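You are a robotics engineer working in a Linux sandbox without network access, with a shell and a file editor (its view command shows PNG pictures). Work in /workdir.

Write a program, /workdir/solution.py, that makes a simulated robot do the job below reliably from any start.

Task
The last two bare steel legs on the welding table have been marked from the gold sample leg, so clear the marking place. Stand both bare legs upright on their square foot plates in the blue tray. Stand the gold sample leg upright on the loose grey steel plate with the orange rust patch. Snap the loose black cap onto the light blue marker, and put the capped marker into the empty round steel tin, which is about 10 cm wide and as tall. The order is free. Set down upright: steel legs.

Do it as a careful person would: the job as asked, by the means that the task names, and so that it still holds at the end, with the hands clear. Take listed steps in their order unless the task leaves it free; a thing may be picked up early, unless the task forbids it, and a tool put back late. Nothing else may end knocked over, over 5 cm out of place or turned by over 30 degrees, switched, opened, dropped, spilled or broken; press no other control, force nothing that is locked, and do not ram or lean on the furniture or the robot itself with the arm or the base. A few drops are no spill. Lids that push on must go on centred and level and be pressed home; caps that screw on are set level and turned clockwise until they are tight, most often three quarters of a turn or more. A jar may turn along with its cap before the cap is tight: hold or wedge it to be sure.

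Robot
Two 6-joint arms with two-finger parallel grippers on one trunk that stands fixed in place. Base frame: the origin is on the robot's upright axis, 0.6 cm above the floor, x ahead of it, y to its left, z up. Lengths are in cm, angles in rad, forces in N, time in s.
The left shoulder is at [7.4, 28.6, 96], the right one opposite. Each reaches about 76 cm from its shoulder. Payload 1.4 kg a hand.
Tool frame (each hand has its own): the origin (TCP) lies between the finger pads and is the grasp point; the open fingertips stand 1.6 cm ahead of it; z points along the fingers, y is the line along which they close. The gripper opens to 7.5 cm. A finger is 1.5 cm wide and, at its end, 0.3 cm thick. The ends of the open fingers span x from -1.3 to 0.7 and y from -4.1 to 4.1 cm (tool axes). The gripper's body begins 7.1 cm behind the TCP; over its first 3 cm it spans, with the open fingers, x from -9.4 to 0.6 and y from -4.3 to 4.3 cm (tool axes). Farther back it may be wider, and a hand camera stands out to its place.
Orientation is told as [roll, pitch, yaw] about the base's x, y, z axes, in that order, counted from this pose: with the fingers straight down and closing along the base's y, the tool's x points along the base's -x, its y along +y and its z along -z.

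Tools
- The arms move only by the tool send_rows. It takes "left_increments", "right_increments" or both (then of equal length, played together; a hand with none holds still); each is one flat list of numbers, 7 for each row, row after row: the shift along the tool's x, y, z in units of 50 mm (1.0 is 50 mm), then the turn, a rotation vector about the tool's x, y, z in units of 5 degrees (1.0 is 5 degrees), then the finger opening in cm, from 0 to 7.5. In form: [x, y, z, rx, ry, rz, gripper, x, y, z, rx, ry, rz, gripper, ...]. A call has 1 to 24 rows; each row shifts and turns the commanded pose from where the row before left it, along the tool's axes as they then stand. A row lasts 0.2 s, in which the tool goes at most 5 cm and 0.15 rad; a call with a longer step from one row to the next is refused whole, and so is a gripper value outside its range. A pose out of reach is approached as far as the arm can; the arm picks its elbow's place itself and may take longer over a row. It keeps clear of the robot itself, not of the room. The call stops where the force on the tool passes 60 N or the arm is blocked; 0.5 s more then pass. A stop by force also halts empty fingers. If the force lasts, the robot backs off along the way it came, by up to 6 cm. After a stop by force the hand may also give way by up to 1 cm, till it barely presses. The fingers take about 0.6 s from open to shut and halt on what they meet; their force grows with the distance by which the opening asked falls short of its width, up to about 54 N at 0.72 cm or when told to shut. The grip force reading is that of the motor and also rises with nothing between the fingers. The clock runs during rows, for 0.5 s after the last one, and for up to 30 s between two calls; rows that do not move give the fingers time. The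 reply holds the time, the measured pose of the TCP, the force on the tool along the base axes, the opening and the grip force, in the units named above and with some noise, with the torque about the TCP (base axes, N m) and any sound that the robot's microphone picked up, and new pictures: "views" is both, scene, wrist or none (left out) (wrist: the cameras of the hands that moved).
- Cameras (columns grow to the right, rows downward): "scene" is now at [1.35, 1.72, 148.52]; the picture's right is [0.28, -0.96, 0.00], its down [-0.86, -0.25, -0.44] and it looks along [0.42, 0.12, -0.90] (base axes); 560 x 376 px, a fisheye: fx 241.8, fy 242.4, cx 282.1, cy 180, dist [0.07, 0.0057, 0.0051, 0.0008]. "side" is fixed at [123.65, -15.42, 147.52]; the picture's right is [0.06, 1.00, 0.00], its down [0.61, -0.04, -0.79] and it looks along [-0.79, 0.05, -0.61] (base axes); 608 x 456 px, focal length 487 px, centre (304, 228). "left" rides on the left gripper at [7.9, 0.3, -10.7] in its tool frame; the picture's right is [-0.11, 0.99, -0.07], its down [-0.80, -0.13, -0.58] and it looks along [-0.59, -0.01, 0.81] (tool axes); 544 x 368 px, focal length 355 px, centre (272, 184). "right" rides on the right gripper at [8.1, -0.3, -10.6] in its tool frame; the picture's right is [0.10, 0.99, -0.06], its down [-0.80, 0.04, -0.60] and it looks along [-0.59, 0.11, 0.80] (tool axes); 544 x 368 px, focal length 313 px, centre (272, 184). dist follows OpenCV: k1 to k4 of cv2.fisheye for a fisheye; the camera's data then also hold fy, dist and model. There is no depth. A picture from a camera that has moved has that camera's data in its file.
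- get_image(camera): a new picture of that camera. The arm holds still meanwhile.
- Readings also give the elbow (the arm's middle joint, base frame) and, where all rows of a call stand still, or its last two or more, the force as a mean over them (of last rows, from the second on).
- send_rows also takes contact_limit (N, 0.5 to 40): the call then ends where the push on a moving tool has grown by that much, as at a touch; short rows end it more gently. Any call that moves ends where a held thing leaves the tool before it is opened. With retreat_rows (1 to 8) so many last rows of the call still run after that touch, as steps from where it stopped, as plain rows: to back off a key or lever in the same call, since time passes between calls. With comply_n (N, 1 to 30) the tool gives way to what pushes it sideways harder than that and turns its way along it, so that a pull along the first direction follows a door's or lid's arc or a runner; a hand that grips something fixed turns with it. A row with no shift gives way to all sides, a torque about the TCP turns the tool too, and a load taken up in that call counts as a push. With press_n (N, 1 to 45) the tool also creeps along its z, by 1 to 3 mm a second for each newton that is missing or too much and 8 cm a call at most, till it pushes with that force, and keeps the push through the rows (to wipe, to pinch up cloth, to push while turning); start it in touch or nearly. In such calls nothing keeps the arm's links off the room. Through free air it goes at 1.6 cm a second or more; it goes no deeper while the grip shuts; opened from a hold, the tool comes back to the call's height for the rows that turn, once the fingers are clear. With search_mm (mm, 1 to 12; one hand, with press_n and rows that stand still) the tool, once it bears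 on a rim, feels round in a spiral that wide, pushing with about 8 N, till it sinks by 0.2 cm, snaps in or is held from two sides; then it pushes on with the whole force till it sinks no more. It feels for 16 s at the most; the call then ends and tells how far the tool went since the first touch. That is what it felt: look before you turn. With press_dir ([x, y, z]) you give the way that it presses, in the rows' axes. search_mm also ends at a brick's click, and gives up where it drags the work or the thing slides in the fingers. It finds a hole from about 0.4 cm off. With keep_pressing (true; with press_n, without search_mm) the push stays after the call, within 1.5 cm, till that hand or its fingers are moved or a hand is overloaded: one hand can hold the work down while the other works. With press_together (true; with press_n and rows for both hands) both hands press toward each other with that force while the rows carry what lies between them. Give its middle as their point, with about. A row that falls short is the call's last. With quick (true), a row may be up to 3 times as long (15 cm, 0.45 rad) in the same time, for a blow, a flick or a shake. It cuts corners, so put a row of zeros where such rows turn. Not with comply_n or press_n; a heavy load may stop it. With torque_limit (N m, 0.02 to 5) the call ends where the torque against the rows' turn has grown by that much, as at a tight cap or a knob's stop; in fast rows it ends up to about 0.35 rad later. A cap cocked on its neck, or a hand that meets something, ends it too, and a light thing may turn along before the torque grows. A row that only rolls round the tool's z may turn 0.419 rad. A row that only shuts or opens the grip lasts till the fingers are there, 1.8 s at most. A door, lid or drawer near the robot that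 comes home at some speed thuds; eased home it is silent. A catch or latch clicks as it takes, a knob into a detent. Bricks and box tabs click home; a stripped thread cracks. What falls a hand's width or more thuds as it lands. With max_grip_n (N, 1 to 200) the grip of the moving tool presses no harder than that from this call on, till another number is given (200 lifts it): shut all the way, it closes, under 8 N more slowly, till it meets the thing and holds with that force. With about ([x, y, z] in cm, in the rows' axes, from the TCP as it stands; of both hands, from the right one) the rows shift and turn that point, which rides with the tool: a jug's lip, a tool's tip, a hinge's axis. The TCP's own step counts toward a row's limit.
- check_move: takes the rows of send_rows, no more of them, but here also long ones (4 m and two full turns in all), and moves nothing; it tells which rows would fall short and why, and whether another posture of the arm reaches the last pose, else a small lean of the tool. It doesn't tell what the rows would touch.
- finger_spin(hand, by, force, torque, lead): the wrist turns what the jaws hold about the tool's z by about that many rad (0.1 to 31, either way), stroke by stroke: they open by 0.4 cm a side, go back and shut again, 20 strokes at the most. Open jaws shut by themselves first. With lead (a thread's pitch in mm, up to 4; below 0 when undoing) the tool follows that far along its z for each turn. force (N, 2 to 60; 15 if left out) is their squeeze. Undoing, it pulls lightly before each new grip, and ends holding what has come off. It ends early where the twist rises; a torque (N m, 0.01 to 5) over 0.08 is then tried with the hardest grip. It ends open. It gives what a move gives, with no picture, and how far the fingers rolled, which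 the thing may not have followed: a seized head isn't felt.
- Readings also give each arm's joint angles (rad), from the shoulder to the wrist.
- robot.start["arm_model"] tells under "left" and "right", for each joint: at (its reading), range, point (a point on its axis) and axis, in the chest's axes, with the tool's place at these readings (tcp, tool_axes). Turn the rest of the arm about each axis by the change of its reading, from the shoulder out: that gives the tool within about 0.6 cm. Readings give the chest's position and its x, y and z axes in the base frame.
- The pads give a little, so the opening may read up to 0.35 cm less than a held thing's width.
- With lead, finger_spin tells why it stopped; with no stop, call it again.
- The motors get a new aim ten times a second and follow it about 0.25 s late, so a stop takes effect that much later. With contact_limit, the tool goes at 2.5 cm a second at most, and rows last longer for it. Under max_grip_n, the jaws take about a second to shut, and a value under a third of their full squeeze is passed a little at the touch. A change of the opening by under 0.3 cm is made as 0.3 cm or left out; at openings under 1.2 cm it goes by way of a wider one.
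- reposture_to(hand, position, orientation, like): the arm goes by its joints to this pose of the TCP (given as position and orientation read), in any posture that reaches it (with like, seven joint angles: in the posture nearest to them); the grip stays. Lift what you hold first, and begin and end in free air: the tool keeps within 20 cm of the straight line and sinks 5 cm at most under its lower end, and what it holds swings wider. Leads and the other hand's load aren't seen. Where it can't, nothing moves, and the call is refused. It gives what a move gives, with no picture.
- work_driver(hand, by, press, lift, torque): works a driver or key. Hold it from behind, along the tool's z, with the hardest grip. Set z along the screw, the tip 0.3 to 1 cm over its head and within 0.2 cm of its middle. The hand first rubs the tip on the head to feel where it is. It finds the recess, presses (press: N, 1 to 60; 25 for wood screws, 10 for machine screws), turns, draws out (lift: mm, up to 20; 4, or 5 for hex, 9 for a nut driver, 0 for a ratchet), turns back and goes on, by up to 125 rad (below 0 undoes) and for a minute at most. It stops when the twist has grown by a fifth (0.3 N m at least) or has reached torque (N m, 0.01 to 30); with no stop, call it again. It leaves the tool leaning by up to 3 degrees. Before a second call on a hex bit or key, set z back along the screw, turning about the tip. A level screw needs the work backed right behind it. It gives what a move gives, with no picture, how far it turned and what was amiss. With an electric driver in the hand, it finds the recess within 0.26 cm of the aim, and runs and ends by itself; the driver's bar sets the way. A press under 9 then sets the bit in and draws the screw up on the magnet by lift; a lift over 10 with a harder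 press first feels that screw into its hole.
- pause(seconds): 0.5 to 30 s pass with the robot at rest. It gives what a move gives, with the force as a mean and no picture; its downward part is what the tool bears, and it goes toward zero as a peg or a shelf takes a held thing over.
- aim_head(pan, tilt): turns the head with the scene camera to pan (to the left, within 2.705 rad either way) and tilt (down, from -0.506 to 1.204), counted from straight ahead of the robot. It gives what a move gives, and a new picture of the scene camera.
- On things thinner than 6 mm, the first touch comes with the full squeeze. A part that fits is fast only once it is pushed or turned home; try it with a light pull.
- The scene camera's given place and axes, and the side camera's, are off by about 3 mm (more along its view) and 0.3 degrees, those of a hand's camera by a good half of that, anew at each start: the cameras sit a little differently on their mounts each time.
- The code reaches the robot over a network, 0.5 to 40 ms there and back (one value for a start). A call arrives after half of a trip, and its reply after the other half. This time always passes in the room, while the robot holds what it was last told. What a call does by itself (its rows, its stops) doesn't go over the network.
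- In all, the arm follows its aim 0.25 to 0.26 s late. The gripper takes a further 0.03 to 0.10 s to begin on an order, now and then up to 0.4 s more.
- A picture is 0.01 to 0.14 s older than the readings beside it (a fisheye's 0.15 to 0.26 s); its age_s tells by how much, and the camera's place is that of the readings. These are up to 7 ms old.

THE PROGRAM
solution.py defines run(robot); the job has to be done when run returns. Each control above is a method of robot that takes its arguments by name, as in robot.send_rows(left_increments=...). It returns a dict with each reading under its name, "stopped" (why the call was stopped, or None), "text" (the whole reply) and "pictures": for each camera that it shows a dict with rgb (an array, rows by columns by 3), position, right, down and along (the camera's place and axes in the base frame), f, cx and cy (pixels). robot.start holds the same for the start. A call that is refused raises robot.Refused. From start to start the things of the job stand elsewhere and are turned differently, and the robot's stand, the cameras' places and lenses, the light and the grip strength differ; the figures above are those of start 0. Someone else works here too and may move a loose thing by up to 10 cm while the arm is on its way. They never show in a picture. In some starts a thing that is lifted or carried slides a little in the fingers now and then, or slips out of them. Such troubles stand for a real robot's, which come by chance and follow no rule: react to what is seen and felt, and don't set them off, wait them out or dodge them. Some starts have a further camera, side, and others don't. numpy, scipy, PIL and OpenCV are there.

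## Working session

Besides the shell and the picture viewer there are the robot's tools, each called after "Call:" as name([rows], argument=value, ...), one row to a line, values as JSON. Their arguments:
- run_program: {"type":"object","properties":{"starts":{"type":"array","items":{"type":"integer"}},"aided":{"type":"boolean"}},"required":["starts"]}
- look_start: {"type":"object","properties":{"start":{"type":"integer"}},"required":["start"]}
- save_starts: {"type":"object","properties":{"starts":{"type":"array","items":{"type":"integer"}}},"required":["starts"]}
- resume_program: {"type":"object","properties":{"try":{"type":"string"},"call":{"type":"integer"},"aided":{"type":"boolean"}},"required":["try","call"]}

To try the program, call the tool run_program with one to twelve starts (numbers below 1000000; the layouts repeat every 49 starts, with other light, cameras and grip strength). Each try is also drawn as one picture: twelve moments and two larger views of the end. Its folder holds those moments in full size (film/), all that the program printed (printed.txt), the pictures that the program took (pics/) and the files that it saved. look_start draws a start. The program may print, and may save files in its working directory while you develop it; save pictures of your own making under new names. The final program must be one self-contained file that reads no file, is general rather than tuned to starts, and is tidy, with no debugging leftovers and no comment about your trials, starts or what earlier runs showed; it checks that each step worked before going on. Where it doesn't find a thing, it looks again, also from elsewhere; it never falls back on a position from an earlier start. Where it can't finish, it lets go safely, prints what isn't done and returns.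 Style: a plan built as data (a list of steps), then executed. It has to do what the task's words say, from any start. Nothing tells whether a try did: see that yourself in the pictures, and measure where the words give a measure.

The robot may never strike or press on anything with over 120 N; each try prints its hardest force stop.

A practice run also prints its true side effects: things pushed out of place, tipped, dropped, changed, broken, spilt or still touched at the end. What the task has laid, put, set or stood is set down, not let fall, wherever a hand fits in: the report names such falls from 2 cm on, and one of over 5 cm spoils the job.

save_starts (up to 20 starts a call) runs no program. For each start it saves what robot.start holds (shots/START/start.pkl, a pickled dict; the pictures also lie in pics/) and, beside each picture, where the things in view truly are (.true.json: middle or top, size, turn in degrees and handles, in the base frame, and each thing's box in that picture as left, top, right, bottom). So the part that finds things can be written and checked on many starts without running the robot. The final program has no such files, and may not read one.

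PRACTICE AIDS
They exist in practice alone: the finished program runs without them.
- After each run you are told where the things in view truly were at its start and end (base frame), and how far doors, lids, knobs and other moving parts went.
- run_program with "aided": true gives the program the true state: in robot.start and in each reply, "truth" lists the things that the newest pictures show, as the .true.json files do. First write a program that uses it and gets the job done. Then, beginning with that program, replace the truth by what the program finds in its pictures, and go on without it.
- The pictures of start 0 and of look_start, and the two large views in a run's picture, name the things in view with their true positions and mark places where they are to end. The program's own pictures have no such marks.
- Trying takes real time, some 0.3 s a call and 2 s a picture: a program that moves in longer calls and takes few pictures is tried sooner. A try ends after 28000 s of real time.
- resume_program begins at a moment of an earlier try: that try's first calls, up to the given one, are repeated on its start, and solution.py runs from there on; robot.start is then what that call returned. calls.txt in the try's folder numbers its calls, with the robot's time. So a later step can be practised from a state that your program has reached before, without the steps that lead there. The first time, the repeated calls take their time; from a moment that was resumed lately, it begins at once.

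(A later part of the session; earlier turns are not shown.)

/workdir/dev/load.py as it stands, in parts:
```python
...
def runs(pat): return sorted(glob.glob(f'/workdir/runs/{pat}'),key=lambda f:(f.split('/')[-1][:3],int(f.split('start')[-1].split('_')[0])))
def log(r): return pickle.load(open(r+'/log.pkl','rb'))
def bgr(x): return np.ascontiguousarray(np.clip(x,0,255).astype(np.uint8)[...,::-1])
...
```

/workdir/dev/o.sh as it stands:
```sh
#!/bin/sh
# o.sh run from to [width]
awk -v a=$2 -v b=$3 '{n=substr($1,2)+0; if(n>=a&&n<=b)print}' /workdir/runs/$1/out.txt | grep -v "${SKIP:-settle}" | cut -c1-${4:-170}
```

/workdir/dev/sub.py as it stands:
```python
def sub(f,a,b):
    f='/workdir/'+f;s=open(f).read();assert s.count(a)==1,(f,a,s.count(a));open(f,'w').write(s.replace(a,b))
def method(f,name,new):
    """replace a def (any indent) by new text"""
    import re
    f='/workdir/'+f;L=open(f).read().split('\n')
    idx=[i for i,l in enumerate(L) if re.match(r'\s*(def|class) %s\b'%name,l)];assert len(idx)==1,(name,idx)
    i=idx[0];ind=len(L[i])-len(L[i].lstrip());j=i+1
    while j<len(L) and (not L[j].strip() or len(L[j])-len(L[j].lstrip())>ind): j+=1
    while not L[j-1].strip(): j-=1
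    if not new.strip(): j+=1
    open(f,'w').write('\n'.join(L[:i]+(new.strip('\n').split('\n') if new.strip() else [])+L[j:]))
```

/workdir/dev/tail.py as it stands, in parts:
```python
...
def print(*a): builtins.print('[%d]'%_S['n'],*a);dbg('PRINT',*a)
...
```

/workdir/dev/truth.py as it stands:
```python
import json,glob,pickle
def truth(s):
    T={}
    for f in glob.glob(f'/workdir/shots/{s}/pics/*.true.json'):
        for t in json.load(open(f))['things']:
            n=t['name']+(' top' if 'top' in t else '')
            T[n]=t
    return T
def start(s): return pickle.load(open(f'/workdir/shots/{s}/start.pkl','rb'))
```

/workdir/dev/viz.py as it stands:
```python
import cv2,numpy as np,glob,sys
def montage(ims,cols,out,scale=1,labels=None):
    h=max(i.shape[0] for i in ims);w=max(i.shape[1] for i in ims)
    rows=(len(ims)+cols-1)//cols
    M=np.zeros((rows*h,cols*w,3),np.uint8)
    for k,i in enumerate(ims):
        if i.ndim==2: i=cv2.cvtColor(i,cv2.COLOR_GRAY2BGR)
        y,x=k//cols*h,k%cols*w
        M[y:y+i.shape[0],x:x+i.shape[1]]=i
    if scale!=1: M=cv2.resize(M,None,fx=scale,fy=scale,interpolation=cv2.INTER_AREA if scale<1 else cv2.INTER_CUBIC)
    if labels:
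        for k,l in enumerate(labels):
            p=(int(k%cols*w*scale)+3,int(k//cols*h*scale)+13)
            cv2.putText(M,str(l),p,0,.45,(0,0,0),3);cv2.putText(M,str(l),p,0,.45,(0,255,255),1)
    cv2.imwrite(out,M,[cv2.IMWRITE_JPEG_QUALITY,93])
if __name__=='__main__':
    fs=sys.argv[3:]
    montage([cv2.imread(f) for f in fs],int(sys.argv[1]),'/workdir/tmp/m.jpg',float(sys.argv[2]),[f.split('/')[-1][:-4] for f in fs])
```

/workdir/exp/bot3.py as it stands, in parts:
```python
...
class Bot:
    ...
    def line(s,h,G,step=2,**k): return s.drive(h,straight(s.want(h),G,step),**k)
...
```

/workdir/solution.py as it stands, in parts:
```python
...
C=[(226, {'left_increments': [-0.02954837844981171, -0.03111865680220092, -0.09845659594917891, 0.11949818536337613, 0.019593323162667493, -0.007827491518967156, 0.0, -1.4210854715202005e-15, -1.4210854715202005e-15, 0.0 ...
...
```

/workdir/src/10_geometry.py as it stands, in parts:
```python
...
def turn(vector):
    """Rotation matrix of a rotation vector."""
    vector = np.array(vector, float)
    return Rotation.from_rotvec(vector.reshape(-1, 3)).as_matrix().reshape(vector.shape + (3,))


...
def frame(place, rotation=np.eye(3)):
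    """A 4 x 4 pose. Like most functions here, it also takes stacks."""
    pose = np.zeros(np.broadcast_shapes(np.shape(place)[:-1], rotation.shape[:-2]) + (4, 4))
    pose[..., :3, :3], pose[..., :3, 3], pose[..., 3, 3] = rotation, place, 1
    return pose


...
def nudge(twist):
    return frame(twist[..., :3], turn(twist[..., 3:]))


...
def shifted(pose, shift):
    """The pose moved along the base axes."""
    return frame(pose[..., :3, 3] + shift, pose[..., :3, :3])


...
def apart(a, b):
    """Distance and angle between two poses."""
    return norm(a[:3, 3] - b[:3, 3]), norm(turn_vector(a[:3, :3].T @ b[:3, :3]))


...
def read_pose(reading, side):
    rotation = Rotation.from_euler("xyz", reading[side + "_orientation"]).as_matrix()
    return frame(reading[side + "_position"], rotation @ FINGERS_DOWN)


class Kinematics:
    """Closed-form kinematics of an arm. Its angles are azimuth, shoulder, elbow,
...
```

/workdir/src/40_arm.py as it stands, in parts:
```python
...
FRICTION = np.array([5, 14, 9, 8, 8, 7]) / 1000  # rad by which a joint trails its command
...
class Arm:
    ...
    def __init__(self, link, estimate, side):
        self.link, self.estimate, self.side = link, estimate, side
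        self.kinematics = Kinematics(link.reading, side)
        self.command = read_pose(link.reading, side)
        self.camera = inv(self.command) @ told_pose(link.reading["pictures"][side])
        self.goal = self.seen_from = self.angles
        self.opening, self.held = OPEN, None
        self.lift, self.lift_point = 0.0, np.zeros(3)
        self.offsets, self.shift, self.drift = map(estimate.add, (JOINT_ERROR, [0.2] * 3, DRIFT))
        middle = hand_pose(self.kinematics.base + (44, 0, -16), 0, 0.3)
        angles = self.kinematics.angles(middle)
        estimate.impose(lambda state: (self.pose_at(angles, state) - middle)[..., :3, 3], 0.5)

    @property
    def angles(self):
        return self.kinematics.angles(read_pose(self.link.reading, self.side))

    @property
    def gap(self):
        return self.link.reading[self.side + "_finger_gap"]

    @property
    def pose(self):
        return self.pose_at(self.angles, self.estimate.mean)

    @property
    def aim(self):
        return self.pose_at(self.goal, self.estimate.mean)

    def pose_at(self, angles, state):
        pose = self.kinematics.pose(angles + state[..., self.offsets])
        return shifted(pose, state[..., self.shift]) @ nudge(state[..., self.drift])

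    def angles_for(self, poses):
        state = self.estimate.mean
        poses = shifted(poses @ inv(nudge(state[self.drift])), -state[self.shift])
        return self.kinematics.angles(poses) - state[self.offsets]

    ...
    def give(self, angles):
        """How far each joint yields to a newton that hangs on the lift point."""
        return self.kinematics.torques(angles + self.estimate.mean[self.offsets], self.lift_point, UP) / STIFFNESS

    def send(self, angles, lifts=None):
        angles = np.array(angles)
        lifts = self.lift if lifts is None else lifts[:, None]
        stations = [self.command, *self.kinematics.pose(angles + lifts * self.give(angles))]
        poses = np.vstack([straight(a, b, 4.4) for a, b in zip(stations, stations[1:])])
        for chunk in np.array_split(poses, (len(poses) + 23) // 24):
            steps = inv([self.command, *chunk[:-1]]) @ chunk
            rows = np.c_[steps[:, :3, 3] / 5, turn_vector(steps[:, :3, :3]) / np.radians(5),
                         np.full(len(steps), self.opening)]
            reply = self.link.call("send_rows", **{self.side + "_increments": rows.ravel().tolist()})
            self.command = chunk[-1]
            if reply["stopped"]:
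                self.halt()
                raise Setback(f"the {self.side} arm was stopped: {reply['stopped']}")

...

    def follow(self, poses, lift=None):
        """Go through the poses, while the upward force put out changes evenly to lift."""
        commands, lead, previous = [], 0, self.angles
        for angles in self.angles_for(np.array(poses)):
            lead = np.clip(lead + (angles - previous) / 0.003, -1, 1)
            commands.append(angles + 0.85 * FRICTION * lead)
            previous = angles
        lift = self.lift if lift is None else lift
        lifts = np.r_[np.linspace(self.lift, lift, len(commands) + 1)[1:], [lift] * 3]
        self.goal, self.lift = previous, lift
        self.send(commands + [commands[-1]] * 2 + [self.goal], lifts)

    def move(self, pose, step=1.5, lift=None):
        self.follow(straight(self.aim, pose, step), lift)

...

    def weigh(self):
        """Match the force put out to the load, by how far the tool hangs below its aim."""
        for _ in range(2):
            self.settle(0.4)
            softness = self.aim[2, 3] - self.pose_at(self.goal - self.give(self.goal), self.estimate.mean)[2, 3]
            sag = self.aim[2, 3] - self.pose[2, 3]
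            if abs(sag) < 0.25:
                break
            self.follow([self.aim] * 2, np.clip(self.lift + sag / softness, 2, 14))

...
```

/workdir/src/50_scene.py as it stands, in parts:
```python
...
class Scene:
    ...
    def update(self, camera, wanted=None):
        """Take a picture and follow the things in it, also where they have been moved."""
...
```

```bash
cd /workdir && cat dev/load.py dev/t_cap.py dev/x_hold.py; ls runs | tail -30; ls runs/013_start9 | head -20; du -sh runs; df -h . | tail -1
```

```text
import glob,sys,pickle,time,json,os
sys.path.insert(0,'/workdir/dev')
for _f in sorted(glob.glob('/workdir/src/*.py')): exec(compile(open(_f).read(),_f,'exec'))
from viz import montage
from truth import truth,start
np.set_printoptions(precision=2,suppress=True,linewidth=200)
def jac(K,a):
    M=K.pose(a);o=[]
    for i in range(6):
        b=a.copy();b[i]+=1e-4;N=K.pose(b)
        o.append(np.r_[(N-M)[:3,3]/100,turn_vector(N[:3,:3]@M[:3,:3].T)]/1e-4)
    return np.array(o).T
def runs(pat): return sorted(glob.glob(f'/workdir/runs/{pat}'),key=lambda f:(f.split('/')[-1][:3],int(f.split('start')[-1].split('_')[0])))
def log(r): return pickle.load(open(r+'/log.pkl','rb'))
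def bgr(x): return np.ascontiguousarray(np.clip(x,0,255).astype(np.uint8)[...,::-1])
NAMES={'blue steel tray':TRAY,'quench tin':TIN,'gold sample leg':GOLD_LEG,'rusty plate':PLATE,'fresh steel leg':BARE_LEG,'marked steel leg':BARE_LEG,'marker':MARKER,'marker cap':CAP}
def tpose(t):
    n=t['name'];y=np.radians(t['yaw'])
    if 'top' in t: return flat(*np.subtract(t['top'],[0,0,.27]),y)
    if 'marker' in n: return flat(*t['centre'],y+np.pi/2)
    return flat(*np.subtract(t['centre'],[0,0,t['size'][2]/2]),y)
class Fake:
    def __init__(s,st): s.reading=dict(st)
    def call(s,n,**k): return s.reading
def perr(A,B,kind): return norm((A-B)[:2,3]),abs(np.degrees(wrap(yaw_of(A)-yaw_of(B),kind.period)))*(kind.period>1)
def overlay(sc,v,rgb,things,S=1,cols=None):
    im=bgr(rgb);im[v.free<.5]=im[v.free<.5]//2+np.uint8([40,0,40]);im=cv2.resize(im,None,fx=S,fy=S,interpolation=cv2.INTER_CUBIC)
    for t in things:
        e=sc.edges(v,t,sc.estimate.mean)[0]
        for q in v.pixels(apply(sc.relative(v,t,sc.estimate.mean),e)):
            q=q*.7+q.mean(0)*.3
            if abs(q).max()<2000: cv2.line(im,*[tuple(x) for x in np.round(((q+.5)*S-.5)*16).astype(int)],cols[t] if cols else (0,255,0),1,cv2.LINE_AA,4)
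    return im
exec(open('/workdir/dev/load.py').read())
ims=[];lab=[]
for r in runs('006*')+runs('012*')+runs('010*'):
    for n,k,x in log(r):
        for cam,p in (x.get('pictures') or {}).items():
            T={t['name']:t for t in x.get('truth') or []}
            if cam in SIDES and 'marker cap' in T and 'centre' in T['marker cap'] and T['marker cap']['tilt']==90:
                t=T['marker cap'];P=tpose(t);e=apply(inv(P),[p['position']])[0]
                if norm(e)>36: continue
                v=View(cam,p);q=v.pixels(apply(inv(v.told_pose)@P,[(0,0,0),(1,0,0)]));d=unit(q[1]-q[0])
                g=blurred(v.colour[...,0],v.focal[0]/norm(e)*.6);yy,xx=np.mgrid[:368,:544]
                g=g+((xx-q[0,0])**2+(yy-q[0,1])**2)/60**2
                c=np.unravel_index(g.argmin(),g.shape)[::-1];w=int(v.focal[0]/norm(e)*6.5)
                if min(c)<w/3 or c[0]>544-w/3 or c[1]>250: continue
                im=cv2.getRectSubPix(bgr(p['rgb']),(w,w),tuple(map(float,c)));im=cv2.resize(im,(200,200),interpolation=cv2.INTER_CUBIC);im=(255*(im/255.)**.55).astype(np.uint8)
                cv2.circle(im,tuple((100+92*d).astype(int)),4,(0,0,255),-1)
                ims.append(im);lab.append('%d %.0f %s'%(np.degrees(np.arccos(unit(e)[0])),norm(e),r.split('start')[-1]))
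o=np.argsort([int(l.split()[0]) for l in lab]);o=o[np.linspace(0,len(o)-1,min(40,len(o))).astype(int)];print(len(ims))
montage([ims[i] for i in o],8,'tmp/m.jpg',1,[lab[i] for i in o])
@experiment
def _(job):
    leg=job.bare[0]
    job.locate(leg)
    arm,grasp,stop=job.planner.choose(leg,job.planner.leaving(leg,job.planner.in_tray(leg,job.tray)).min(-1))
    def T(tag):
        job.link.call('get_image',camera=arm.side);t=_T['fresh steel leg'];P=leg.pose
        dbg(tag,'rel',np.array(t['centre'])-apply(P,[(0,0,8.9)])[0],'tilt',t['tilt'],'foot',t['foot_top_z'][0],'gap',arm.gap,'err',(arm.pose-arm.aim)[:3,3],'' if t['n']==_S['n'] else 'STALE')
    f=arm.fingers
    def fingers(o): f(o);T('grip')
    arm.fingers=fingers
    w=arm.weigh
    def weigh(): T('lifted');w()
    arm.weigh=weigh
    try:
        job.take(arm,leg,grasp);T('taken')
        for i in range(8):
            arm.send([arm.goal]*12);T('hold')
        A=arm.aim
        for i in range(5):
            arm.move(shifted(A,(0,0,3)),2);T('up')
            arm.move(shifted(A,(-5,3,3)),2);T('over')
            arm.move(shifted(A,(0,0,3)),2);arm.move(A,.6);T('down')
    except Setback as e:
        dbg('SETBACK',e);T('end')
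010_start112
010_start113
010_start114
010_start115
010_start116
010_start125
010_start139
010_start141
011_start0
011_start7
012_start3
013_start0
013_start10
013_start11
013_start12
013_start14
013_start2
013_start3
013_start4
013_start5
013_start6
013_start8
013_start9
014_start0
014_start10
014_start12
014_start2
014_start9
015_start0
016_start4
calls.txt
film
film.png
log.pkl
out.txt
pics
printed.txt
solution.py
v006_scene.jpg
v010_left.jpg
v017_right.jpg
v024_left.jpg
v026_left.jpg
v033_right.jpg
v035_right.jpg
v037_right.jpg
v044_left.jpg
v052_left.jpg
v054_left.jpg
v057_left.jpg
1.8G	runs
/dev/vda        252G  3.3G   78G   5% /
```

```bash
cd /workdir && grep -n "> \|PRINT" runs/013_start9/out.txt | grep -v "touch\|settle\|fingers\|weigh" | cut -c1-80 | tr '\n' ' '; echo; grep -h "fingers 0" runs/013_*/out.txt | awk '{print $3,$0}' | grep -v "gap 1.5[6-9]" | cut -c1-150 | head -30
```

```text
4:[17 72] > locate blue tray 6:[24 98] > locate marker 8:[26 105] > locate gold leg 12:[33 132] > locate first bare leg 14:[35 136] > locate second bare leg 20:[57 210] > locate rusty plate 22:[60 219] > locate tin 24:[62 225] > locate cap 26:[64 228] > stand first bare leg blue tray 27:[64 228] > locate blue tray 29:[66 234] > locate first bare leg 31:[68 239] > take left first bare leg 20 38:[89 272] > put left  blue tray 43:[101 290] PRINT stand the first bare leg in the tray: the first bare leg didn 44:[101 290] > stand first bare leg blue tray 45:[101 290] > locate blue tray 46:[101 290] > put left  51:[115 321] > locate first bare leg 53:[117 325] > take left first bare leg 14 60:[131 351] > put left  blue tray 65:[143 375] > locate first bare leg 67:[145 377] > stand second bare leg blue tray 68:[145 377] > locate blue tray 70:[147 381] > locate second bare leg 72:[149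 386] > take left second bare leg 14 79:[168 419] > put left  blue tray 83:[180 443] PRINT stand the second bare leg in the tray: the second bare leg di 84:[180 443] > stand second bare leg blue tray 85:[180 443] > locate blue tray 86:[180 443] > put left  89:[189 458] PRINT stand the second bare leg in the tray: the second bare leg di 90:[189 458] > stand second bare leg blue tray 91:[189 458] > locate blue tray 92:[189 458] > put left  97:[203 482] > locate second bare leg 99:[205 487] > take left second bare leg 14 106:[224 517] > put left  blue tray 111:[240 545] > locate second bare leg 113:[242 547] > cap_marker 114:[242 547] > locate cap 116:[244 553] > locate marker 118:[246 556] > locate marker 120:[248 561] > take left marker 2 125:[264 588] > put left   129:[279 616] > locate marker 131:[281 620] > locate cap 133:[283 623] > take left cap 4 144:[322 692] > press left  146:[328 708] PRINT snap the cap onto the marker: the cap didn't snap on 147:[328 708] > cap_marker 148:[328 708] > locate cap 149:[328 708] > put left  156:[345 736] > locate marker 158:[347 742] > locate cap 160:[349 748] > take left cap 4 171:[387 811] > press left  173:[393 827] PRINT snap the cap onto the marker: the cap didn't snap on 174:[393 827] > cap_marker 175:[393 827] > locate cap 176:[393 827] > put left  183:[410 856] > locate marker 185:[412 862] > locate marker 187:[414 866] > take left marker 11 192:[430 894] > put left   196:[446 925] > locate marker 198:[448 929] > locate cap 200:[450 934] > take left cap 5 212:[491 1005] > press left  222:[501 1021] > stow_marker 223:[501 1021] > put left  tin 229:[522 1066] > locate tin 231:[524 1069] > stand gold leg rusty plate 232:[524 1069] > locate rusty plate 234:[529 1087] > locate gold leg 236:[532 1095] > take right gold leg 46 243:[550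 1125] > put right  rusty plate 249:[566 1150] > locate gold leg 251:[569 1156] PRINT All steps are done. 
right [158 398]     right fingers 0 -> None at [ 25.74 -36.58  73.74] htl [-0.73 -0.2  -0.  ] err [ 0.09 -0.07  0.07] lift 0.0 gap 1.19
right [190 461]     right fingers 0 -> None at [ 28.89 -22.82  73.67] htl [-0.9  0.4  0. ] err [ 0.08 -0.11  0.03] lift 0.0 gap 1.42
right [254 590]     right fingers 0 -> None at [ 33.26 -35.8   73.61] htl [ 0.61  0.4  -0.  ] err [ 0.05 -0.01  0.08] lift 0.0 gap 1.54
right [319 722]     right fingers 0 -> None at [ 33.34 -43.77  73.63] htl [ 0.29  0.4  -0.01] err [ 0.1  -0.24  0.09] lift 0.0 gap 1.48
right [377 845]     right fingers 0 -> None at [ 29.5  -52.12  73.68] htl [ 0.59  0.4  -0.  ] err [ 0.02 -0.11  0.05] lift 0.0 gap 1.54
left [193 486]     left fingers 0 -> None at [40.19  3.77 73.83] htl [ 0.39 -0.05 -0.  ] err [ 0.14 -0.12  0.03] lift 0.0 gap 1.15
left [225 548]     left fingers 0 -> None at [32.66 11.93 73.52] htl [0.1  0.25 0.  ] err [-0.01 -0.06  0.09] lift 0.0 gap 1.52
left [289 669]     left fingers 0 -> None at [37.34  9.54 73.65] htl [0.  0.4 0. ] err [ 0.06 -0.02  0.06] lift 0.0 gap 1.54
left [348 788]     left fingers 0 -> None at [43.56 -0.8  75.26] htl [-1.99  0.41  0.01] err [ 0.28 -0.36  1.08] lift 0.0 gap 0.00
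left [371 833]     left fingers 0 -> None at [43.49 -0.45 74.53] htl [-1.99  0.4   0.  ] err [ 0.18 -0.05  0.41] lift 0.0 gap 0.00
right [290 746]     right fingers 0 -> None at [ 39.83 -10.88  74.33] htl [-0.14 -0.05  0.  ] err [ 0.22 -0.02  0.03] lift 0.0 gap 1.18
right [322 805]     right fingers 0 -> None at [32.14 -0.11 74.41] htl [-0.11  0.25  0.  ] err [ 0.08 -0.04  0.06] lift 0.0 gap 1.51
right [377 902]     right fingers 0 -> None at [ 44.68 -32.33  74.31] htl [0.  0.4 0. ] err [ 0.11 -0.08  0.05] lift 0.0 gap 1.51
right [432 997]     right fingers 0 -> None at [ 44.37 -32.58  74.28] htl [-0.01  0.4  -0.01] err [ 0.03 -0.18  0.05] lift 0.0 gap 1.46
right [485 1089]     right fingers 0 -> None at [ 44.73 -32.6   74.25] htl [-0.01  0.4  -0.01] err [ 0.07 -0.2   0.05] lift 0.0 gap 1.51
left [59 205]     left fingers 0 -> None at [52.94 31.85 85.57] htl [0.92 0.9  0.01] err [-0.09 -0.06 -0.02] lift 0.0 gap 1.60
right [121 336]     right fingers 0 -> None at [41.44 10.14 85.68] htl [-0.29  0.9   0.  ] err [-0.01 -0.07  0.05] lift 0.0 gap 1.60
left [59 194]     left fingers 0 -> None at [57.45 30.41 86.13] htl [-0.25  1.2  -0.  ] err [-0.04  0.05 -0.03] lift 0.0 gap 1.60
right [99 280]     right fingers 0 -> None at [ 59.44 -31.19  86.13] htl [0.35 1.05 0.  ] err [-0.1  -0.07 -0.14] lift 0.0 gap 1.60
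right [142 362]     right fingers 0 -> None at [ 72.28 -13.85  86.3 ] htl [0.52 1.35 0.  ] err [-0.02  0.02  0.03] lift 0.0 gap 1.55
right [205 496]     right fingers 0 -> None at [ 50.25 -12.67  86.34] htl [ 0.12  1.35 -0.  ] err [-0.01 -0.1  -0.05] lift 0.0 gap 1.60
right [251 575]     right fingers 0 -> None at [42.32 -0.24 74.42] htl [0.25 0.1  0.01] err [ 0.03 -0.04  0.04] lift 0.0 gap 1.17
right [286 638]     right fingers 0 -> None at [34.53  5.65 74.53] htl [-0.02  0.4   0.  ] err [ 0.02 -0.06  0.03] lift 0.0 gap 1.55
right [104 338]     right fingers 0 -> None at [ 51.76 -30.94  86.43] htl [ 0.11  1.05 -0.  ] err [ 0.02  0.11 -0.01] lift 0.0 gap 1.60
left [183 502]     left fingers 0 -> None at [ 41.28 -11.76  74.6 ] htl [-0.1   0.55 -0.01] err [ 0.14 -0.19  0.03] lift 0.0 gap 1.18
left [214 560]     left fingers 0 -> None at [32.64 -1.58 74.63] htl [ 0.07  0.25 -0.01] err [ 0.1  -0.1   0.04] lift 0.0 gap 1.54
left [265 659]     left fingers 0 -> None at [39.83 -7.08 74.7 ] htl [ 0.29  0.4  -0.  ] err [ 0.13 -0.09 -0.02] lift 0.0 gap 1.54
left [328 773]     left fingers 0 -> None at [47.24 -2.71 74.62] htl [-0.01  0.55 -0.  ] err [-0.11 -0.12 -0.04] lift 0.0 gap 1.54
left [364 837]     left fingers 0 -> None at [47.67  5.21 74.54] htl [-0.    0.56 -0.  ] err [ 0.11 -0.21  0.02] lift 0.0 gap 1.54
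left [58 192]     left fingers 0 -> None at [ 54.12 -23.26  87.05] htl [-0.28  1.51 -0.  ] err [-0.13 -0.07  0.03] lift 0.0 gap 1.60
```

```bash
cd /workdir && export OPENBLAS_NUM_THREADS=1 && cat > dev/t_fric.py <<'E'
exec(open('/workdir/dev/load.py').read())
def moves(r):
    L=log(r);st=L[0][2];K={s:Kinematics(st,s) for s in SIDES};C={s:read_pose(st,s) for s in SIDES};prev=dict(st)
    for i,(n,k,x) in enumerate(L):
        if n=='reposture_to': C[k['hand']]=read_pose(prev,k['hand'])
        if n=='send_rows':
            s=[s for s in SIDES if s+'_increments' in k][0];rows=np.reshape(k[s+'_increments'],(-1,7));P=[C[s]]
            for w in rows: P.append(P[-1]@frame(w[:3]*5,turn(w[3:6]*np.radians(5))))
            C[s]=P[-1]
            yield dict(i=i,side=s,K=K[s],c=K[s].angles(np.array(P)),q0=K[s].angles(read_pose(prev,s)),q=K[s].angles(read_pose(x,s)),gap=x[s+'_finger_gap'],gap0=prev[s+'_finger_gap'],stopped=x['stopped'],z=x[s+'_position'][2],x={a:b for a,b in x.items() if a.startswith(s)})
        prev.update(x)
if __name__=='__main__':
  D={}
  for r in runs('013*'):
    D[r]=M=list(moves(r))
    for s in SIDES:
        o=[[[],[]] for j in range(6)]
        for m in M:
            if m['side']!=s or m['gap']<2.5 or m['gap0']<2.5 or m['z']<78 or len(m['c'])<6: continue
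            c=m['c']
            for j in range(6):
                d=c[-2,j]-c[-1,j]
                if abs(d)>.8*FRICTION[j] and (c[-2,j]-c[max(-8,-len(c)),j])*np.sign(d)>.04:
                    o[j][int(d>0)].append((c[-2,j]-m['q'][j])*np.sign(d)*1000)
        print(r[-7:],s[0],' | '.join('/'.join('%4.1f±%.1f'%(np.mean(a),np.std(a)) if a else '   -    ' for a in b) for b in o))
  pickle.dump(D,open('tmp/moves.pkl','wb'))
E
python3 dev/t_fric.py
```

```text
_start0 l -1.8±3.6/10.5±5.5 | 11.9±4.9/10.4±3.9 | -0.7±8.7/15.8±4.3 | 14.3±4.4/-2.4±3.5 |  7.7±2.4/ 3.0±2.2 |  5.4±4.6/ 6.7±3.6
_start0 r  4.2±2.1/ 4.3±1.9 |  9.3±4.4/10.0±5.6 |  1.4±9.9/ 6.9±4.9 |  6.5±5.4/ 1.8±6.0 |  7.4±2.4/ 7.8±2.7 |  6.3±2.3/ 5.3±2.4
_start2 l  4.0±1.3/ 7.2±2.8 | 11.9±3.9/ 9.3±3.8 |  9.8±8.8/ 6.2±3.8 |  6.6±5.3/ 7.6±1.5 |  6.6±0.8/ 8.1±3.3 |  4.7±1.6/ 8.8±2.0
_start2 r  7.4±0.7/ 5.6±1.5 |  7.8±0.0/11.7±4.3 |  7.8±6.8/ 5.1±2.2 |  6.8±3.8/32.8±0.0 |  8.8±1.0/   -     |  5.0±0.7/ 6.4±0.5
_start3 l  2.9±3.1/ 4.6±3.1 | 14.0±7.1/ 7.7±2.3 | 14.3±3.5/ 4.5±5.3 |  4.6±3.1/ 4.4±1.8 |  7.6±1.2/12.0±0.0 |  4.1±3.4/ 5.1±3.0
_start3 r  3.8±2.4/ 7.1±2.3 | 14.7±4.6/12.9±4.2 |  3.1±6.0/ 8.7±4.5 | 13.1±6.8/-0.1±3.7 | 10.4±3.6/ 4.8±1.6 |  5.2±2.0/ 6.7±2.9
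_start4 l  3.9±1.9/ 6.1±2.1 | 12.9±3.6/12.2±3.0 |  5.8±4.0/ 7.9±4.5 |  7.9±3.9/ 9.9±5.4 |  6.1±1.6/ 7.7±1.9 |  6.3±3.3/ 5.9±2.9
_start4 r  4.7±2.9/ 4.4±1.7 | 11.3±4.6/12.7±4.7 |  5.4±9.8/ 3.1±6.6 |  7.4±5.1/ 4.5±4.8 |  9.4±1.7/ 8.1±2.8 |  6.2±1.7/ 3.1±3.1
_start5 l  3.7±1.4/ 1.7±3.6 |  7.6±3.2/ 9.2±3.7 | -1.0±9.7/-0.2±5.6 |  4.4±3.9/ 8.8±4.4 |  8.4±1.9/ 4.8±1.6 |  5.5±2.9/ 5.2±2.3
_start5 r  5.4±1.8/ 5.0±1.4 | 11.8±6.0/14.0±7.3 | 23.3±9.0/-2.5±4.9 |  1.1±4.0/17.2±5.3 |  7.8±2.3/ 6.6±2.2 |  6.9±2.2/ 8.8±3.6
_start6 l  2.6±1.1/ 0.1±3.6 |  9.4±2.7/15.2±3.4 | 15.8±3.3/-0.8±2.0 |  7.2±4.6/11.9±0.5 | 11.4±0.0/   -     |  9.8±4.3/ 2.3±2.4
_start6 r  5.1±2.6/ 6.9±0.9 | 14.7±8.9/ 9.7±3.7 |  1.4±7.0/ 7.7±4.4 |  7.2±5.4/ 4.2±4.6 |  9.8±2.4/ 6.5±1.5 |  5.9±1.0/ 3.3±3.4
_start8 l  5.2±2.1/ 4.8±2.9 | 11.6±5.2/12.1±8.2 | 15.6±11.6/ 1.0±7.5 |  2.5±8.9/10.7±6.4 |  6.1±3.1/ 9.2±3.2 |  5.6±2.2/ 4.3±3.6
_start8 r  3.6±4.7/ 2.4±3.0 | 12.7±6.0/11.7±3.9 |  4.1±2.9/ 8.4±9.4 | 11.8±8.6/ 7.2±3.6 |  6.4±1.6/ 3.3±3.7 |  3.6±5.1/ 5.3±4.7
_start9 l  1.2±3.2/ 6.0±4.5 |  7.9±5.3/15.0±5.4 | 16.1±11.1/-0.2±9.4 |  7.3±7.0/10.2±9.2 |  6.1±1.4/ 5.9±2.1 |  1.5±6.4/ 9.4±6.6
_start9 r  6.2±2.5/ 5.4±1.6 | 14.1±3.7/11.8±3.7 | -0.4±10.8/ 7.7±2.9 |  9.0±2.0/ 2.3±3.3 | 10.1±0.0/ 5.1±1.9 |  7.6±3.0/ 6.0±3.8
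start10 l  3.5±1.5/ 3.8±1.6 |  7.8±3.3/ 9.6±2.1 |  5.4±3.5/ 7.5±5.5 |  6.7±3.5/ 5.0±0.7 |  9.8±1.1/ 6.7±0.0 |  6.3±1.7/ 3.0±1.7
start10 r  4.9±2.1/ 5.2±2.0 | 13.4±4.4/16.0±6.2 | 10.9±8.1/ 5.6±6.8 |  5.9±2.9/ 0.2±3.9 |  6.1±0.0/ 6.4±0.0 | -0.2±0.6/ 9.0±1.2
start11 l  3.4±0.0/ 8.1±1.0 |  5.9±0.0/19.4±0.0 | 16.8±0.0/ 3.6±0.0 |  5.0±0.0/   -     |    -    /   -     |    -    /   -    
start11 r  3.9±3.2/ 6.8±2.8 | 10.1±4.2/10.0±4.5 | 14.1±5.5/ 5.0±4.2 |  3.1±4.2/12.1±3.5 |  8.4±2.1/ 6.6±2.7 |  2.8±3.5/ 8.2±3.7
start12 l  5.0±2.7/ 5.0±3.8 | 12.6±5.8/15.4±8.3 | -2.4±12.5/10.8±6.8 | 14.1±5.3/ 1.3±6.3 |  8.6±2.6/ 7.7±4.4 |  3.3±4.6/ 9.0±3.5
start12 r  7.3±3.6/ 8.3±5.1 | 13.6±6.2/ 7.1±6.7 |  8.0±5.9/10.6±4.1 | 10.0±5.1/ 5.5±0.1 |  8.6±2.1/ 9.6±0.0 |  2.7±1.7/ 7.6±3.7
start14 l  4.1±1.9/ 1.6±4.5 | 10.6±4.8/14.7±3.8 | 17.0±9.1/ 4.0±5.8 |  5.1±3.8/ 8.6±4.9 | 10.8±2.5/ 6.5±2.2 |  4.0±3.7/ 5.7±3.8
start14 r  4.6±2.3/ 7.9±3.3 | 14.7±6.1/ 5.3±4.9 |  9.7±6.3/ 5.6±5.8 |  3.5±5.4/12.9±2.5 |  6.9±3.0/ 7.5±2.6 |  4.3±2.0/ 9.2±4.8
```

```bash
cd /workdir && export OPENBLAS_NUM_THREADS=1 && cat > tmp/f2.py <<'E'
exec(open('/workdir/dev/load.py').read())
from scipy.optimize import least_squares
D=pickle.load(open('tmp/moves.pkl','rb'))
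for r,M in D.items():
    L=[n for n,k,x in log(r)];end=L.index('reposture_to') if 'reposture_to' in L else 9999
    for s in SIDES:
        A=[]
        for m in M:
            if m['i']>end or m['side']!=s or m['gap']<2.5 or m['gap0']<2.5 or m['z']<78 or len(m['c'])<6: continue
            c=m['c'];d=c[-2]-c[-1];ok=(abs(d)>.8*FRICTION)&((c[-2]-c[max(-8,-len(c))])*np.sign(d)>.04)
            A.append((c[-2],np.sign(d),ok,m['q']));K=m['K']
        if len(A)<14: continue
        c,sg,ok,q=map(np.array,zip(*A));P=K.pose(c);P0=K.pose([m for m in M if m['side']==s][0]['c'][0])
        def f(p,full=False):
            e=(K.angles(P0@nudge(p[:6]*[1,1,1,.01,.01,.01])@inv(P0)@P)-q)*1000-sg*p[6:]
            return np.where(ok,e,np.nan) if full else e[ok]
        o=least_squares(f,np.r_[np.zeros(6),FRICTION*1000],loss='soft_l1',f_scale=2)
        print(r[-7:],s[0],len(A),o.x[:6],o.x[6:].round(0),np.nanstd(f(np.r_[np.zeros(6),FRICTION*1000],1),0).round(0),np.nanstd(f(o.x,1),0).round(0))
E
python3 tmp/f2.py
```

```text
_start0 l 20 [-0.08 -0.06  0.28 -0.72 -0.39  0.04] [ 6. 16. 17. 17.  1.  5.] [2. 4. 8. 5. 0. 3.] [1. 3. 8. 5. 0. 1.]
_start0 r 24 [ 0.03  0.06 -0.03  0.09 -0.12  0.15] [ 6. 10.  6.  4.  8.  6.] [2. 7. 6. 4. 2. 4.] [2. 6. 4. 3. 2. 3.]
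_start2 l 30 [ 0.02 -0.08  0.06  0.22  0.24  0.1 ] [ 6. 12.  9.  8.  9.  7.] [2. 5. 6. 5. 2. 2.] [2. 3. 5. 5. 3. 2.]
_start2 r 27 [-0.07 -0.02  0.05  0.12 -0.34 -0.12] [ 6.  9. 10. 13. 12.  6.] [2. 5. 4. 9. 1. 1.] [1. 4. 4. 6. 1. 1.]
_start3 l 33 [ 0.01 -0.    0.2  -0.3   0.45  0.07] [ 3. 12.  6.  5.  8.  4.] [3. 6. 5. 4. 2. 4.] [3. 3. 5. 3. 2. 3.]
_start3 r 54 [-0.   -0.04 -0.03 -0.22  0.31  0.14] [ 5. 14.  6.  7.  6.  6.] [2. 4. 6. 6. 3. 3.] [2. 4. 5. 5. 3. 2.]
_start4 l 57 [-0.02 -0.01  0.02  0.04 -0.04  0.13] [ 4. 13.  7.  8.  7.  6.] [2. 4. 5. 5. 2. 3.] [2. 3. 4. 5. 2. 3.]
_start4 r 57 [0.1  0.05 0.02 0.05 0.37 0.1 ] [ 5. 13.  5.  6.  7.  5.] [2. 5. 9. 5. 3. 3.] [2. 4. 6. 5. 3. 2.]
_start5 l 35 [ 0.03 -0.08  0.07 -0.19 -0.   -0.1 ] [6. 9. 2. 7. 7. 7.] [ 4.  7. 11.  4.  2.  3.] [1. 3. 7. 4. 2. 2.]
_start5 r 55 [ 0.07 -0.04  0.2  -0.03  0.27 -0.17] [ 5. 13.  6.  8.  7.  7.] [2. 7. 7. 5. 2. 3.] [1. 5. 6. 4. 3. 2.]
_start6 l 22 [ 0.07 -0.06  0.2  -0.59  0.08 -0.08] [ 5. 13.  4.  9.  5.  6.] [5. 4. 3. 4. 0. 4.] [2. 3. 1. 4. 0. 1.]
_start6 r 49 [-0.05  0.    0.06  0.04  0.46  0.13] [ 5. 15.  4.  5.  8.  5.] [2. 6. 7. 5. 2. 3.] [1. 4. 6. 5. 2. 2.]
_start8 l 67 [ 0.05 -0.01  0.14  0.18  0.45 -0.06] [ 5. 11.  9.  6.  8.  5.] [ 2.  7. 10.  7.  3.  4.] [ 2.  6. 10.  7.  3.  3.]
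_start8 r 28 [ 0.    0.13  0.04 -0.23  0.11  0.09] [ 5. 14.  6. 11.  7.  4.] [4. 5. 8. 7. 4. 6.] [3. 4. 6. 6. 3. 3.]
_start9 l 92 [ 0.21 -0.13  0.04  0.05  0.31  0.04] [ 6. 12.  8.  8.  6.  6.] [ 4.  6. 10.  8.  3.  7.] [3. 5. 9. 7. 2. 6.]
_start9 r 26 [-0.04  0.    0.03 -0.12  0.24  0.01] [ 5. 14.  6.  6.  7.  7.] [ 2.  4. 10.  3.  2.  3.] [2. 3. 8. 2. 1. 3.]
start10 l 21 [ 0.    0.01 -0.21  0.22 -0.93  0.2 ] [ 4.  2.  9.  6. 10.  5.] [2. 6. 5. 4. 1. 3.] [1. 2. 4. 3. 2. 2.]
start10 r 25 [ 0.13  0.07 -0.05  0.02  0.5   0.09] [ 6. 14.  7.  4.  6.  4.] [2. 6. 7. 6. 2. 3.] [2. 5. 6. 3. 1. 4.]
start11 r 89 [ 0.05 -0.06  0.09  0.   -0.14 -0.07] [ 6. 10.  9.  8.  8.  6.] [3. 6. 5. 4. 2. 4.] [3. 4. 5. 4. 2. 3.]
start12 l 25 [-0.04  0.11  0.02 -0.17  0.39 -0.13] [ 4. 15.  5.  9. 11.  6.] [2. 7. 8. 6. 2. 4.] [1. 7. 6. 6. 2. 2.]
start14 l 95 [ 0.07  0.04  0.09 -0.36  0.15 -0.16] [ 4. 12.  8.  6.  9.  5.] [4. 4. 7. 4. 2. 4.] [3. 5. 6. 4. 2. 3.]
start14 r 67 [-0.08 -0.09  0.13  0.21  0.15  0.09] [ 5. 10.  8.  9.  7.  7.] [3. 7. 6. 5. 3. 3.] [3. 4. 5. 4. 3. 4.]
```

```bash
cd /workdir && export OPENBLAS_NUM_THREADS=1 && cat > tmp/f3.py <<'E'
exec(open('/workdir/dev/load.py').read())
D=pickle.load(open('tmp/moves.pkl','rb'))
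rows=[]
for r,s in (('9','left'),('8','left'),('5','right'),('14','left'),('11','right'),('4','right')):
    M=[m for m in D['/workdir/runs/013_start'+r] if m['side']==s]
    im=np.full((150,1400,3),255,np.uint8);cv2.line(im,(0,75),(1400,75),(200,200,200));cv2.putText(im,r+s,(5,15),0,.5,(0,0,0))
    for n,m in enumerate(M):
        q=m['q0'].copy();mv=np.zeros(6)
        for c in m['c'][1:]: p=np.clip(q,c-FRICTION,c+FRICTION);mv+=abs(p-q);q=p
        x=int(10+n*1380/len(M))
        if m['gap']<2.5: cv2.line(im,(x,140),(x,149),(0,0,0))
        for j,col in ((1,(0,0,255)),(2,(0,160,0)),(3,(255,0,0))):
            if mv[j]>.03: cv2.circle(im,(x,int(75-2000*(m['q']-q)[j])),2,col,-1)
    im[-1]=0;rows.append(im)
cv2.imwrite('tmp/m.jpg',np.vstack(rows))
E
python3 tmp/f3.py
```

```text
(no output)
```

View /workdir/tmp/m.jpg

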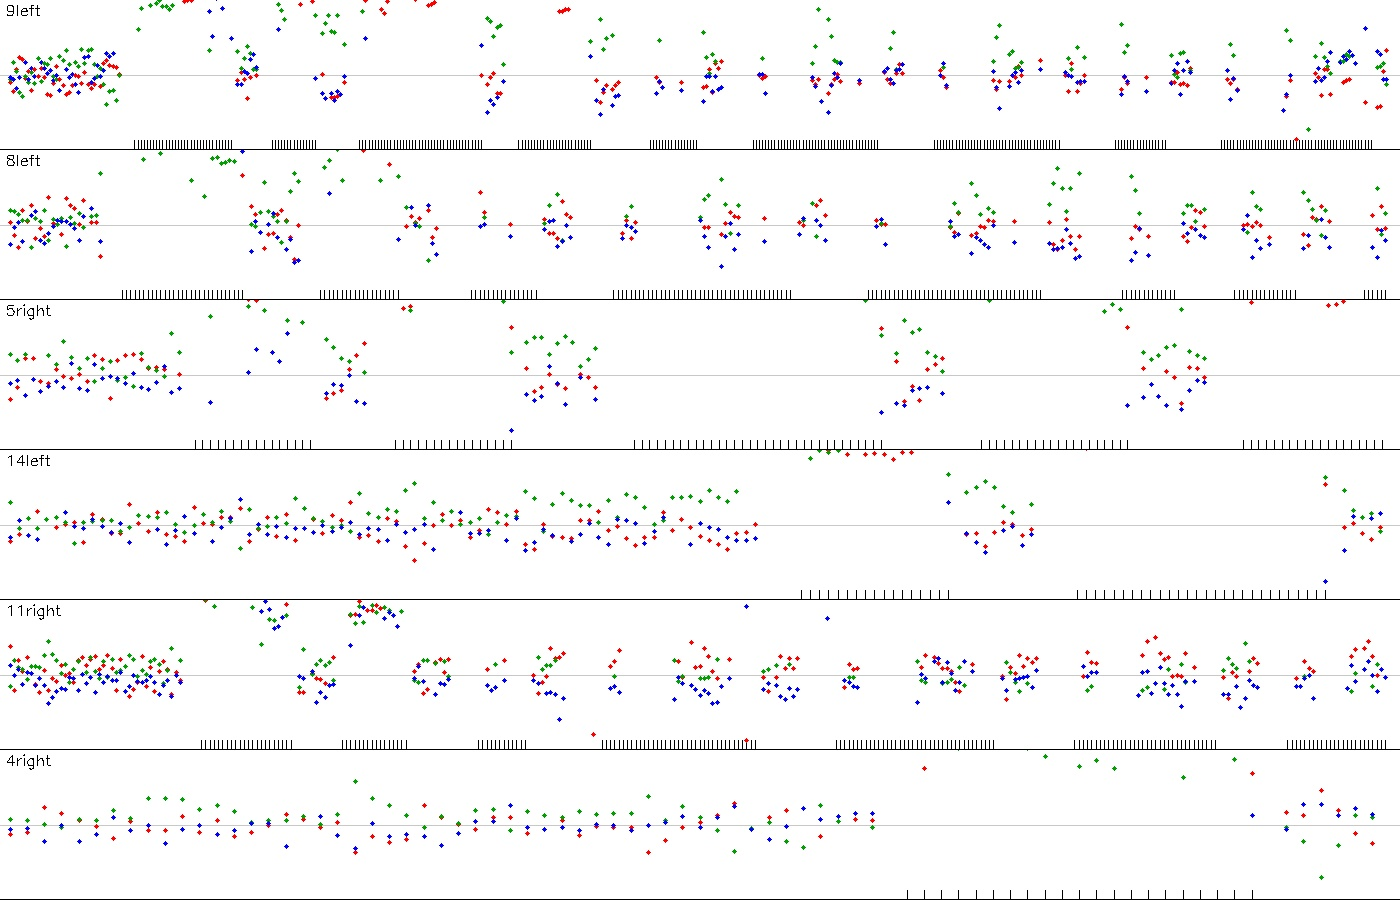

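```bash
cd /workdir && cp -r src tmp/src_013 && cat > tmp/e1.py <<'E'
exec(open('/workdir/dev/sub.py').read())
f='src/40_arm.py'
sub(f,"        self.lift, self.lift_point = 0.0, np.zeros(3)\n","        self.lift, self.lift_point, self.trim = 0.0, np.zeros(3), np.zeros(6)\n")
sub(f,'''    def pose_at(self, angles, state):''','''    @property
    def error(self):
        return (self.pose - self.aim)[:3, 3]

    @property
    def softness(self):
        """How far the tool sinks under a newton."""
        return self.aim[2, 3] - self.pose_at(self.goal - self.give(self.goal), self.estimate.mean)[2, 3]

    def pose_at(self, angles, state):''')
sub(f,'''    def send(self, angles, lifts=None):''','''    def friction(self, angles):
        return 0.85 * FRICTION + 0.07 * abs(self.lift * self.give(angles))

    def send(self, angles, lifts=None):''')
sub(f,"self.kinematics.pose(angles + lifts * self.give(angles))","self.kinematics.pose(angles + self.trim + lifts * self.give(angles))")
method(f,'follow','''
    def follow(self, poses, lift=None):
        """Go through the poses, while the upward force put out changes evenly to lift."""
        commands, lead, previous = [], 0, self.angles
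        for angles in self.angles_for(np.array(poses)):
            lead = np.clip(lead + (angles - previous) / 0.003, -1, 1)
            commands.append(angles + lead * self.friction(angles))
            previous = angles
        lift = self.lift if lift is None else lift
        lifts = np.r_[np.linspace(self.lift, lift, len(commands) + 1)[1:], [lift] * 3]
        self.trim *= np.exp(-(norm(previous - self.goal) / 0.6) ** 2)
        self.goal, self.lift = previous, lift
        self.send(commands + [commands[-1]] * 2 + [self.goal], lifts)
''')
method(f,'settle','''
    def settle(self, tolerance=0.1, trimming=(0.2, 0.7, 0.7, 0.7, 0.7)):
        """Jog the joints that are left short of the goal, and trim their commands by what they miss."""
        for part in trimming:
            distance, angle = apart(self.pose, self.aim)
            if max(distance, 12 * angle) < tolerance:
                break
            miss = self.goal - self.angles
            self.trim = np.clip(self.trim + part * miss, -0.025, 0.025)
            jog = self.goal + self.friction(self.goal) * np.clip(miss / 0.0015, -1, 1)
            self.send([jog, jog, self.goal])
''')
method(f,'weigh','''
    def weigh(self):
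        """Match the force put out to the load, by how far the tool hangs below its aim."""
        for _ in range(3):
            self.settle(0.4, (0, 0))
            if abs(self.error[2]) < 0.3:
                break
            self.follow([self.aim] * 2, np.clip(self.lift - 0.8 * self.error[2] / self.softness, 2, 14))
''')
method(f,'touch','''
    def touch(self, distance, doubt=2.0):
        """Go down by about this distance till something holds the tool up, and rest there; False if nothing does.
        What the tool stays behind is taken off the force put out, so that it keeps its slant."""
        weight, level = self.lift, self.aim[2, 3] - distance
        bearing = 1.3 + 0.25 * weight * self.softness
        while self.aim[2, 3] > level - doubt:
            self.move(shifted(self.aim, -np.clip(self.aim[2, 3] - level, 0.55 * bearing, 3) * UP), 0.6)
            lag = self.error[2]
            self.goal, self.lift = self.angles_for(shifted(self.aim, lag * UP)), self.lift - lag / self.softness
            if (weight - self.lift) * self.softness > bearing and lag > 0.35 * bearing:
                self.send([self.goal], np.array([max(self.lift, 0)]))
                self.lift = max(self.lift, 0)
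                return True
        self.lift = weight
        return False
''')
E
python3 tmp/e1.py; dev/o.sh 013_start9 476 526 200 | cut -c1-190; ls runs/013_start9/v52*
```

```text
[481 987]     left touch 0.8 -> True at [42.88 36.09 74.02] htl [-1.34  0.55  0.  ] err [-0.06 -0.09  0.06] lift 0.0 gap 1.62
[490 1005]     TRUE before [46.8, 16.1, 79.0] 1 [46.8, 16.3, 84.8] 1 dist 5.80
[491 1005] pic left z72.3 
[491 1005] > press left 
[492 1006]     press -3 [46.17 15.9  85.32] [-0.3  -0.1  -0.29] [ -5.  -4.  12.  -9. -14.  -2.] [2.3, -2.3, 1.0] 1.62
[493 1008]     press -6 [46.06 15.97 85.11] [-0.42 -0.03 -0.21] [ -5.  -7.  11.   4. -20.  -6.] [1.3, -2.5, 4.3] 1.62
[494 1010]     press -9 [46.09 15.91 84.99] [-0.39 -0.1  -0.12] [ -6.  -4.   6.  10. -14.  -6.] [1.0, -1.8, 9.2] 1.62
[495 1011]     press -12 [46.06 15.91 84.89] [-0.42 -0.09 -0.1 ] [ -7.  -6.   8.   9. -16.  -5.] [1.4, -3.1, 11.6] 1.62
[496 1013]     press -15 [46.11 15.84 84.81] [-0.37 -0.17 -0.08] [ -7.  -1.  -2.  20. -15.  -9.] [-0.4, 0.5, 16.0] 1.62
[497 1014]     press -18 [46.07 15.95 84.66] [-0.41 -0.05 -0.15] [ -6.  -1.   4.  14. -11.  -8.] [0.2, -0.6, 18.9] 1.62
[498 1016] HEARD snap
[498 1016]     press -21 [45.97 15.86 84.5 ] [-0.51 -0.14 -0.16] [ -9.  -3.   8.  12. -14. -10.] [0.5, -1.3, 21.9] 1.62
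[501 1021]     TRUE after [47.1, 16.0, 81.6] 1 [47.0, 16.1, 87.1] 1 dist 5.50
[501 1021] > stow_marker
[501 1021] > put left  tin
[506 1040] check left z72.2 plate 33% 0.56 e0.3/0
[507 1040] check scene z72.3 tray 100% 0.56 e0.5/0 | gold 100% 0.50 e0.6/0 | first 94% 0.46 e0.8/0 | second 100% 0.46 e0.6/1 | plate 100% 0.57 e0.3/0 | tin 95% 0.45 e0.6/0
[519 1060]     left touch 11.0 -> True at [24.54 19.98 85.61] htl [ 1.61 -0.65 -0.  ] err [-0.14  0.    0.05] lift 0.0 gap 1.62
[521 1063]     left fingers 3.0 -> None at [24.43 19.98 85.63] htl [ 1.61 -0.65  0.01] err [-0.25  0.    0.07] lift 0.0 gap 3.02
[522 1066] > locate tin
[524 1069] check left z72.3 tin 100% 0.56 e0.5/0
[524 1069] > stand gold leg rusty plate
[524 1069] > locate rusty plate
runs/013_start9/v524_left.jpg
runs/013_start9/v529_right.jpg
```

```bash
cd /workdir && export OPENBLAS_NUM_THREADS=1 && cat > tmp/c1.py <<'E'
exec(open('/workdir/dev/load.py').read())
import re
ims=[cv2.imread('runs/013_start9/v524_left.jpg')[20:260,130:410]];lab=['tin']
for r in runs('013*'):
    L=log(r);ns=[(int(m[1]),m[2]) for m in re.finditer(r'\[(\d+) \d+\] pic (\w+)',open(r+'/out.txt').read())]
    for n,c in ns[:2]:
        im=bgr(L[n][2]['pictures'][c]['rgb'])[60:300,130:410];ims.append((255*(im/255.)**.6).astype(np.uint8));lab.append(r[-7:]+' %d'%n)
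montage(ims[:15],5,'tmp/m.jpg',1,lab[:15])
E
python3 tmp/c1.py
```

```text
(no output)
```

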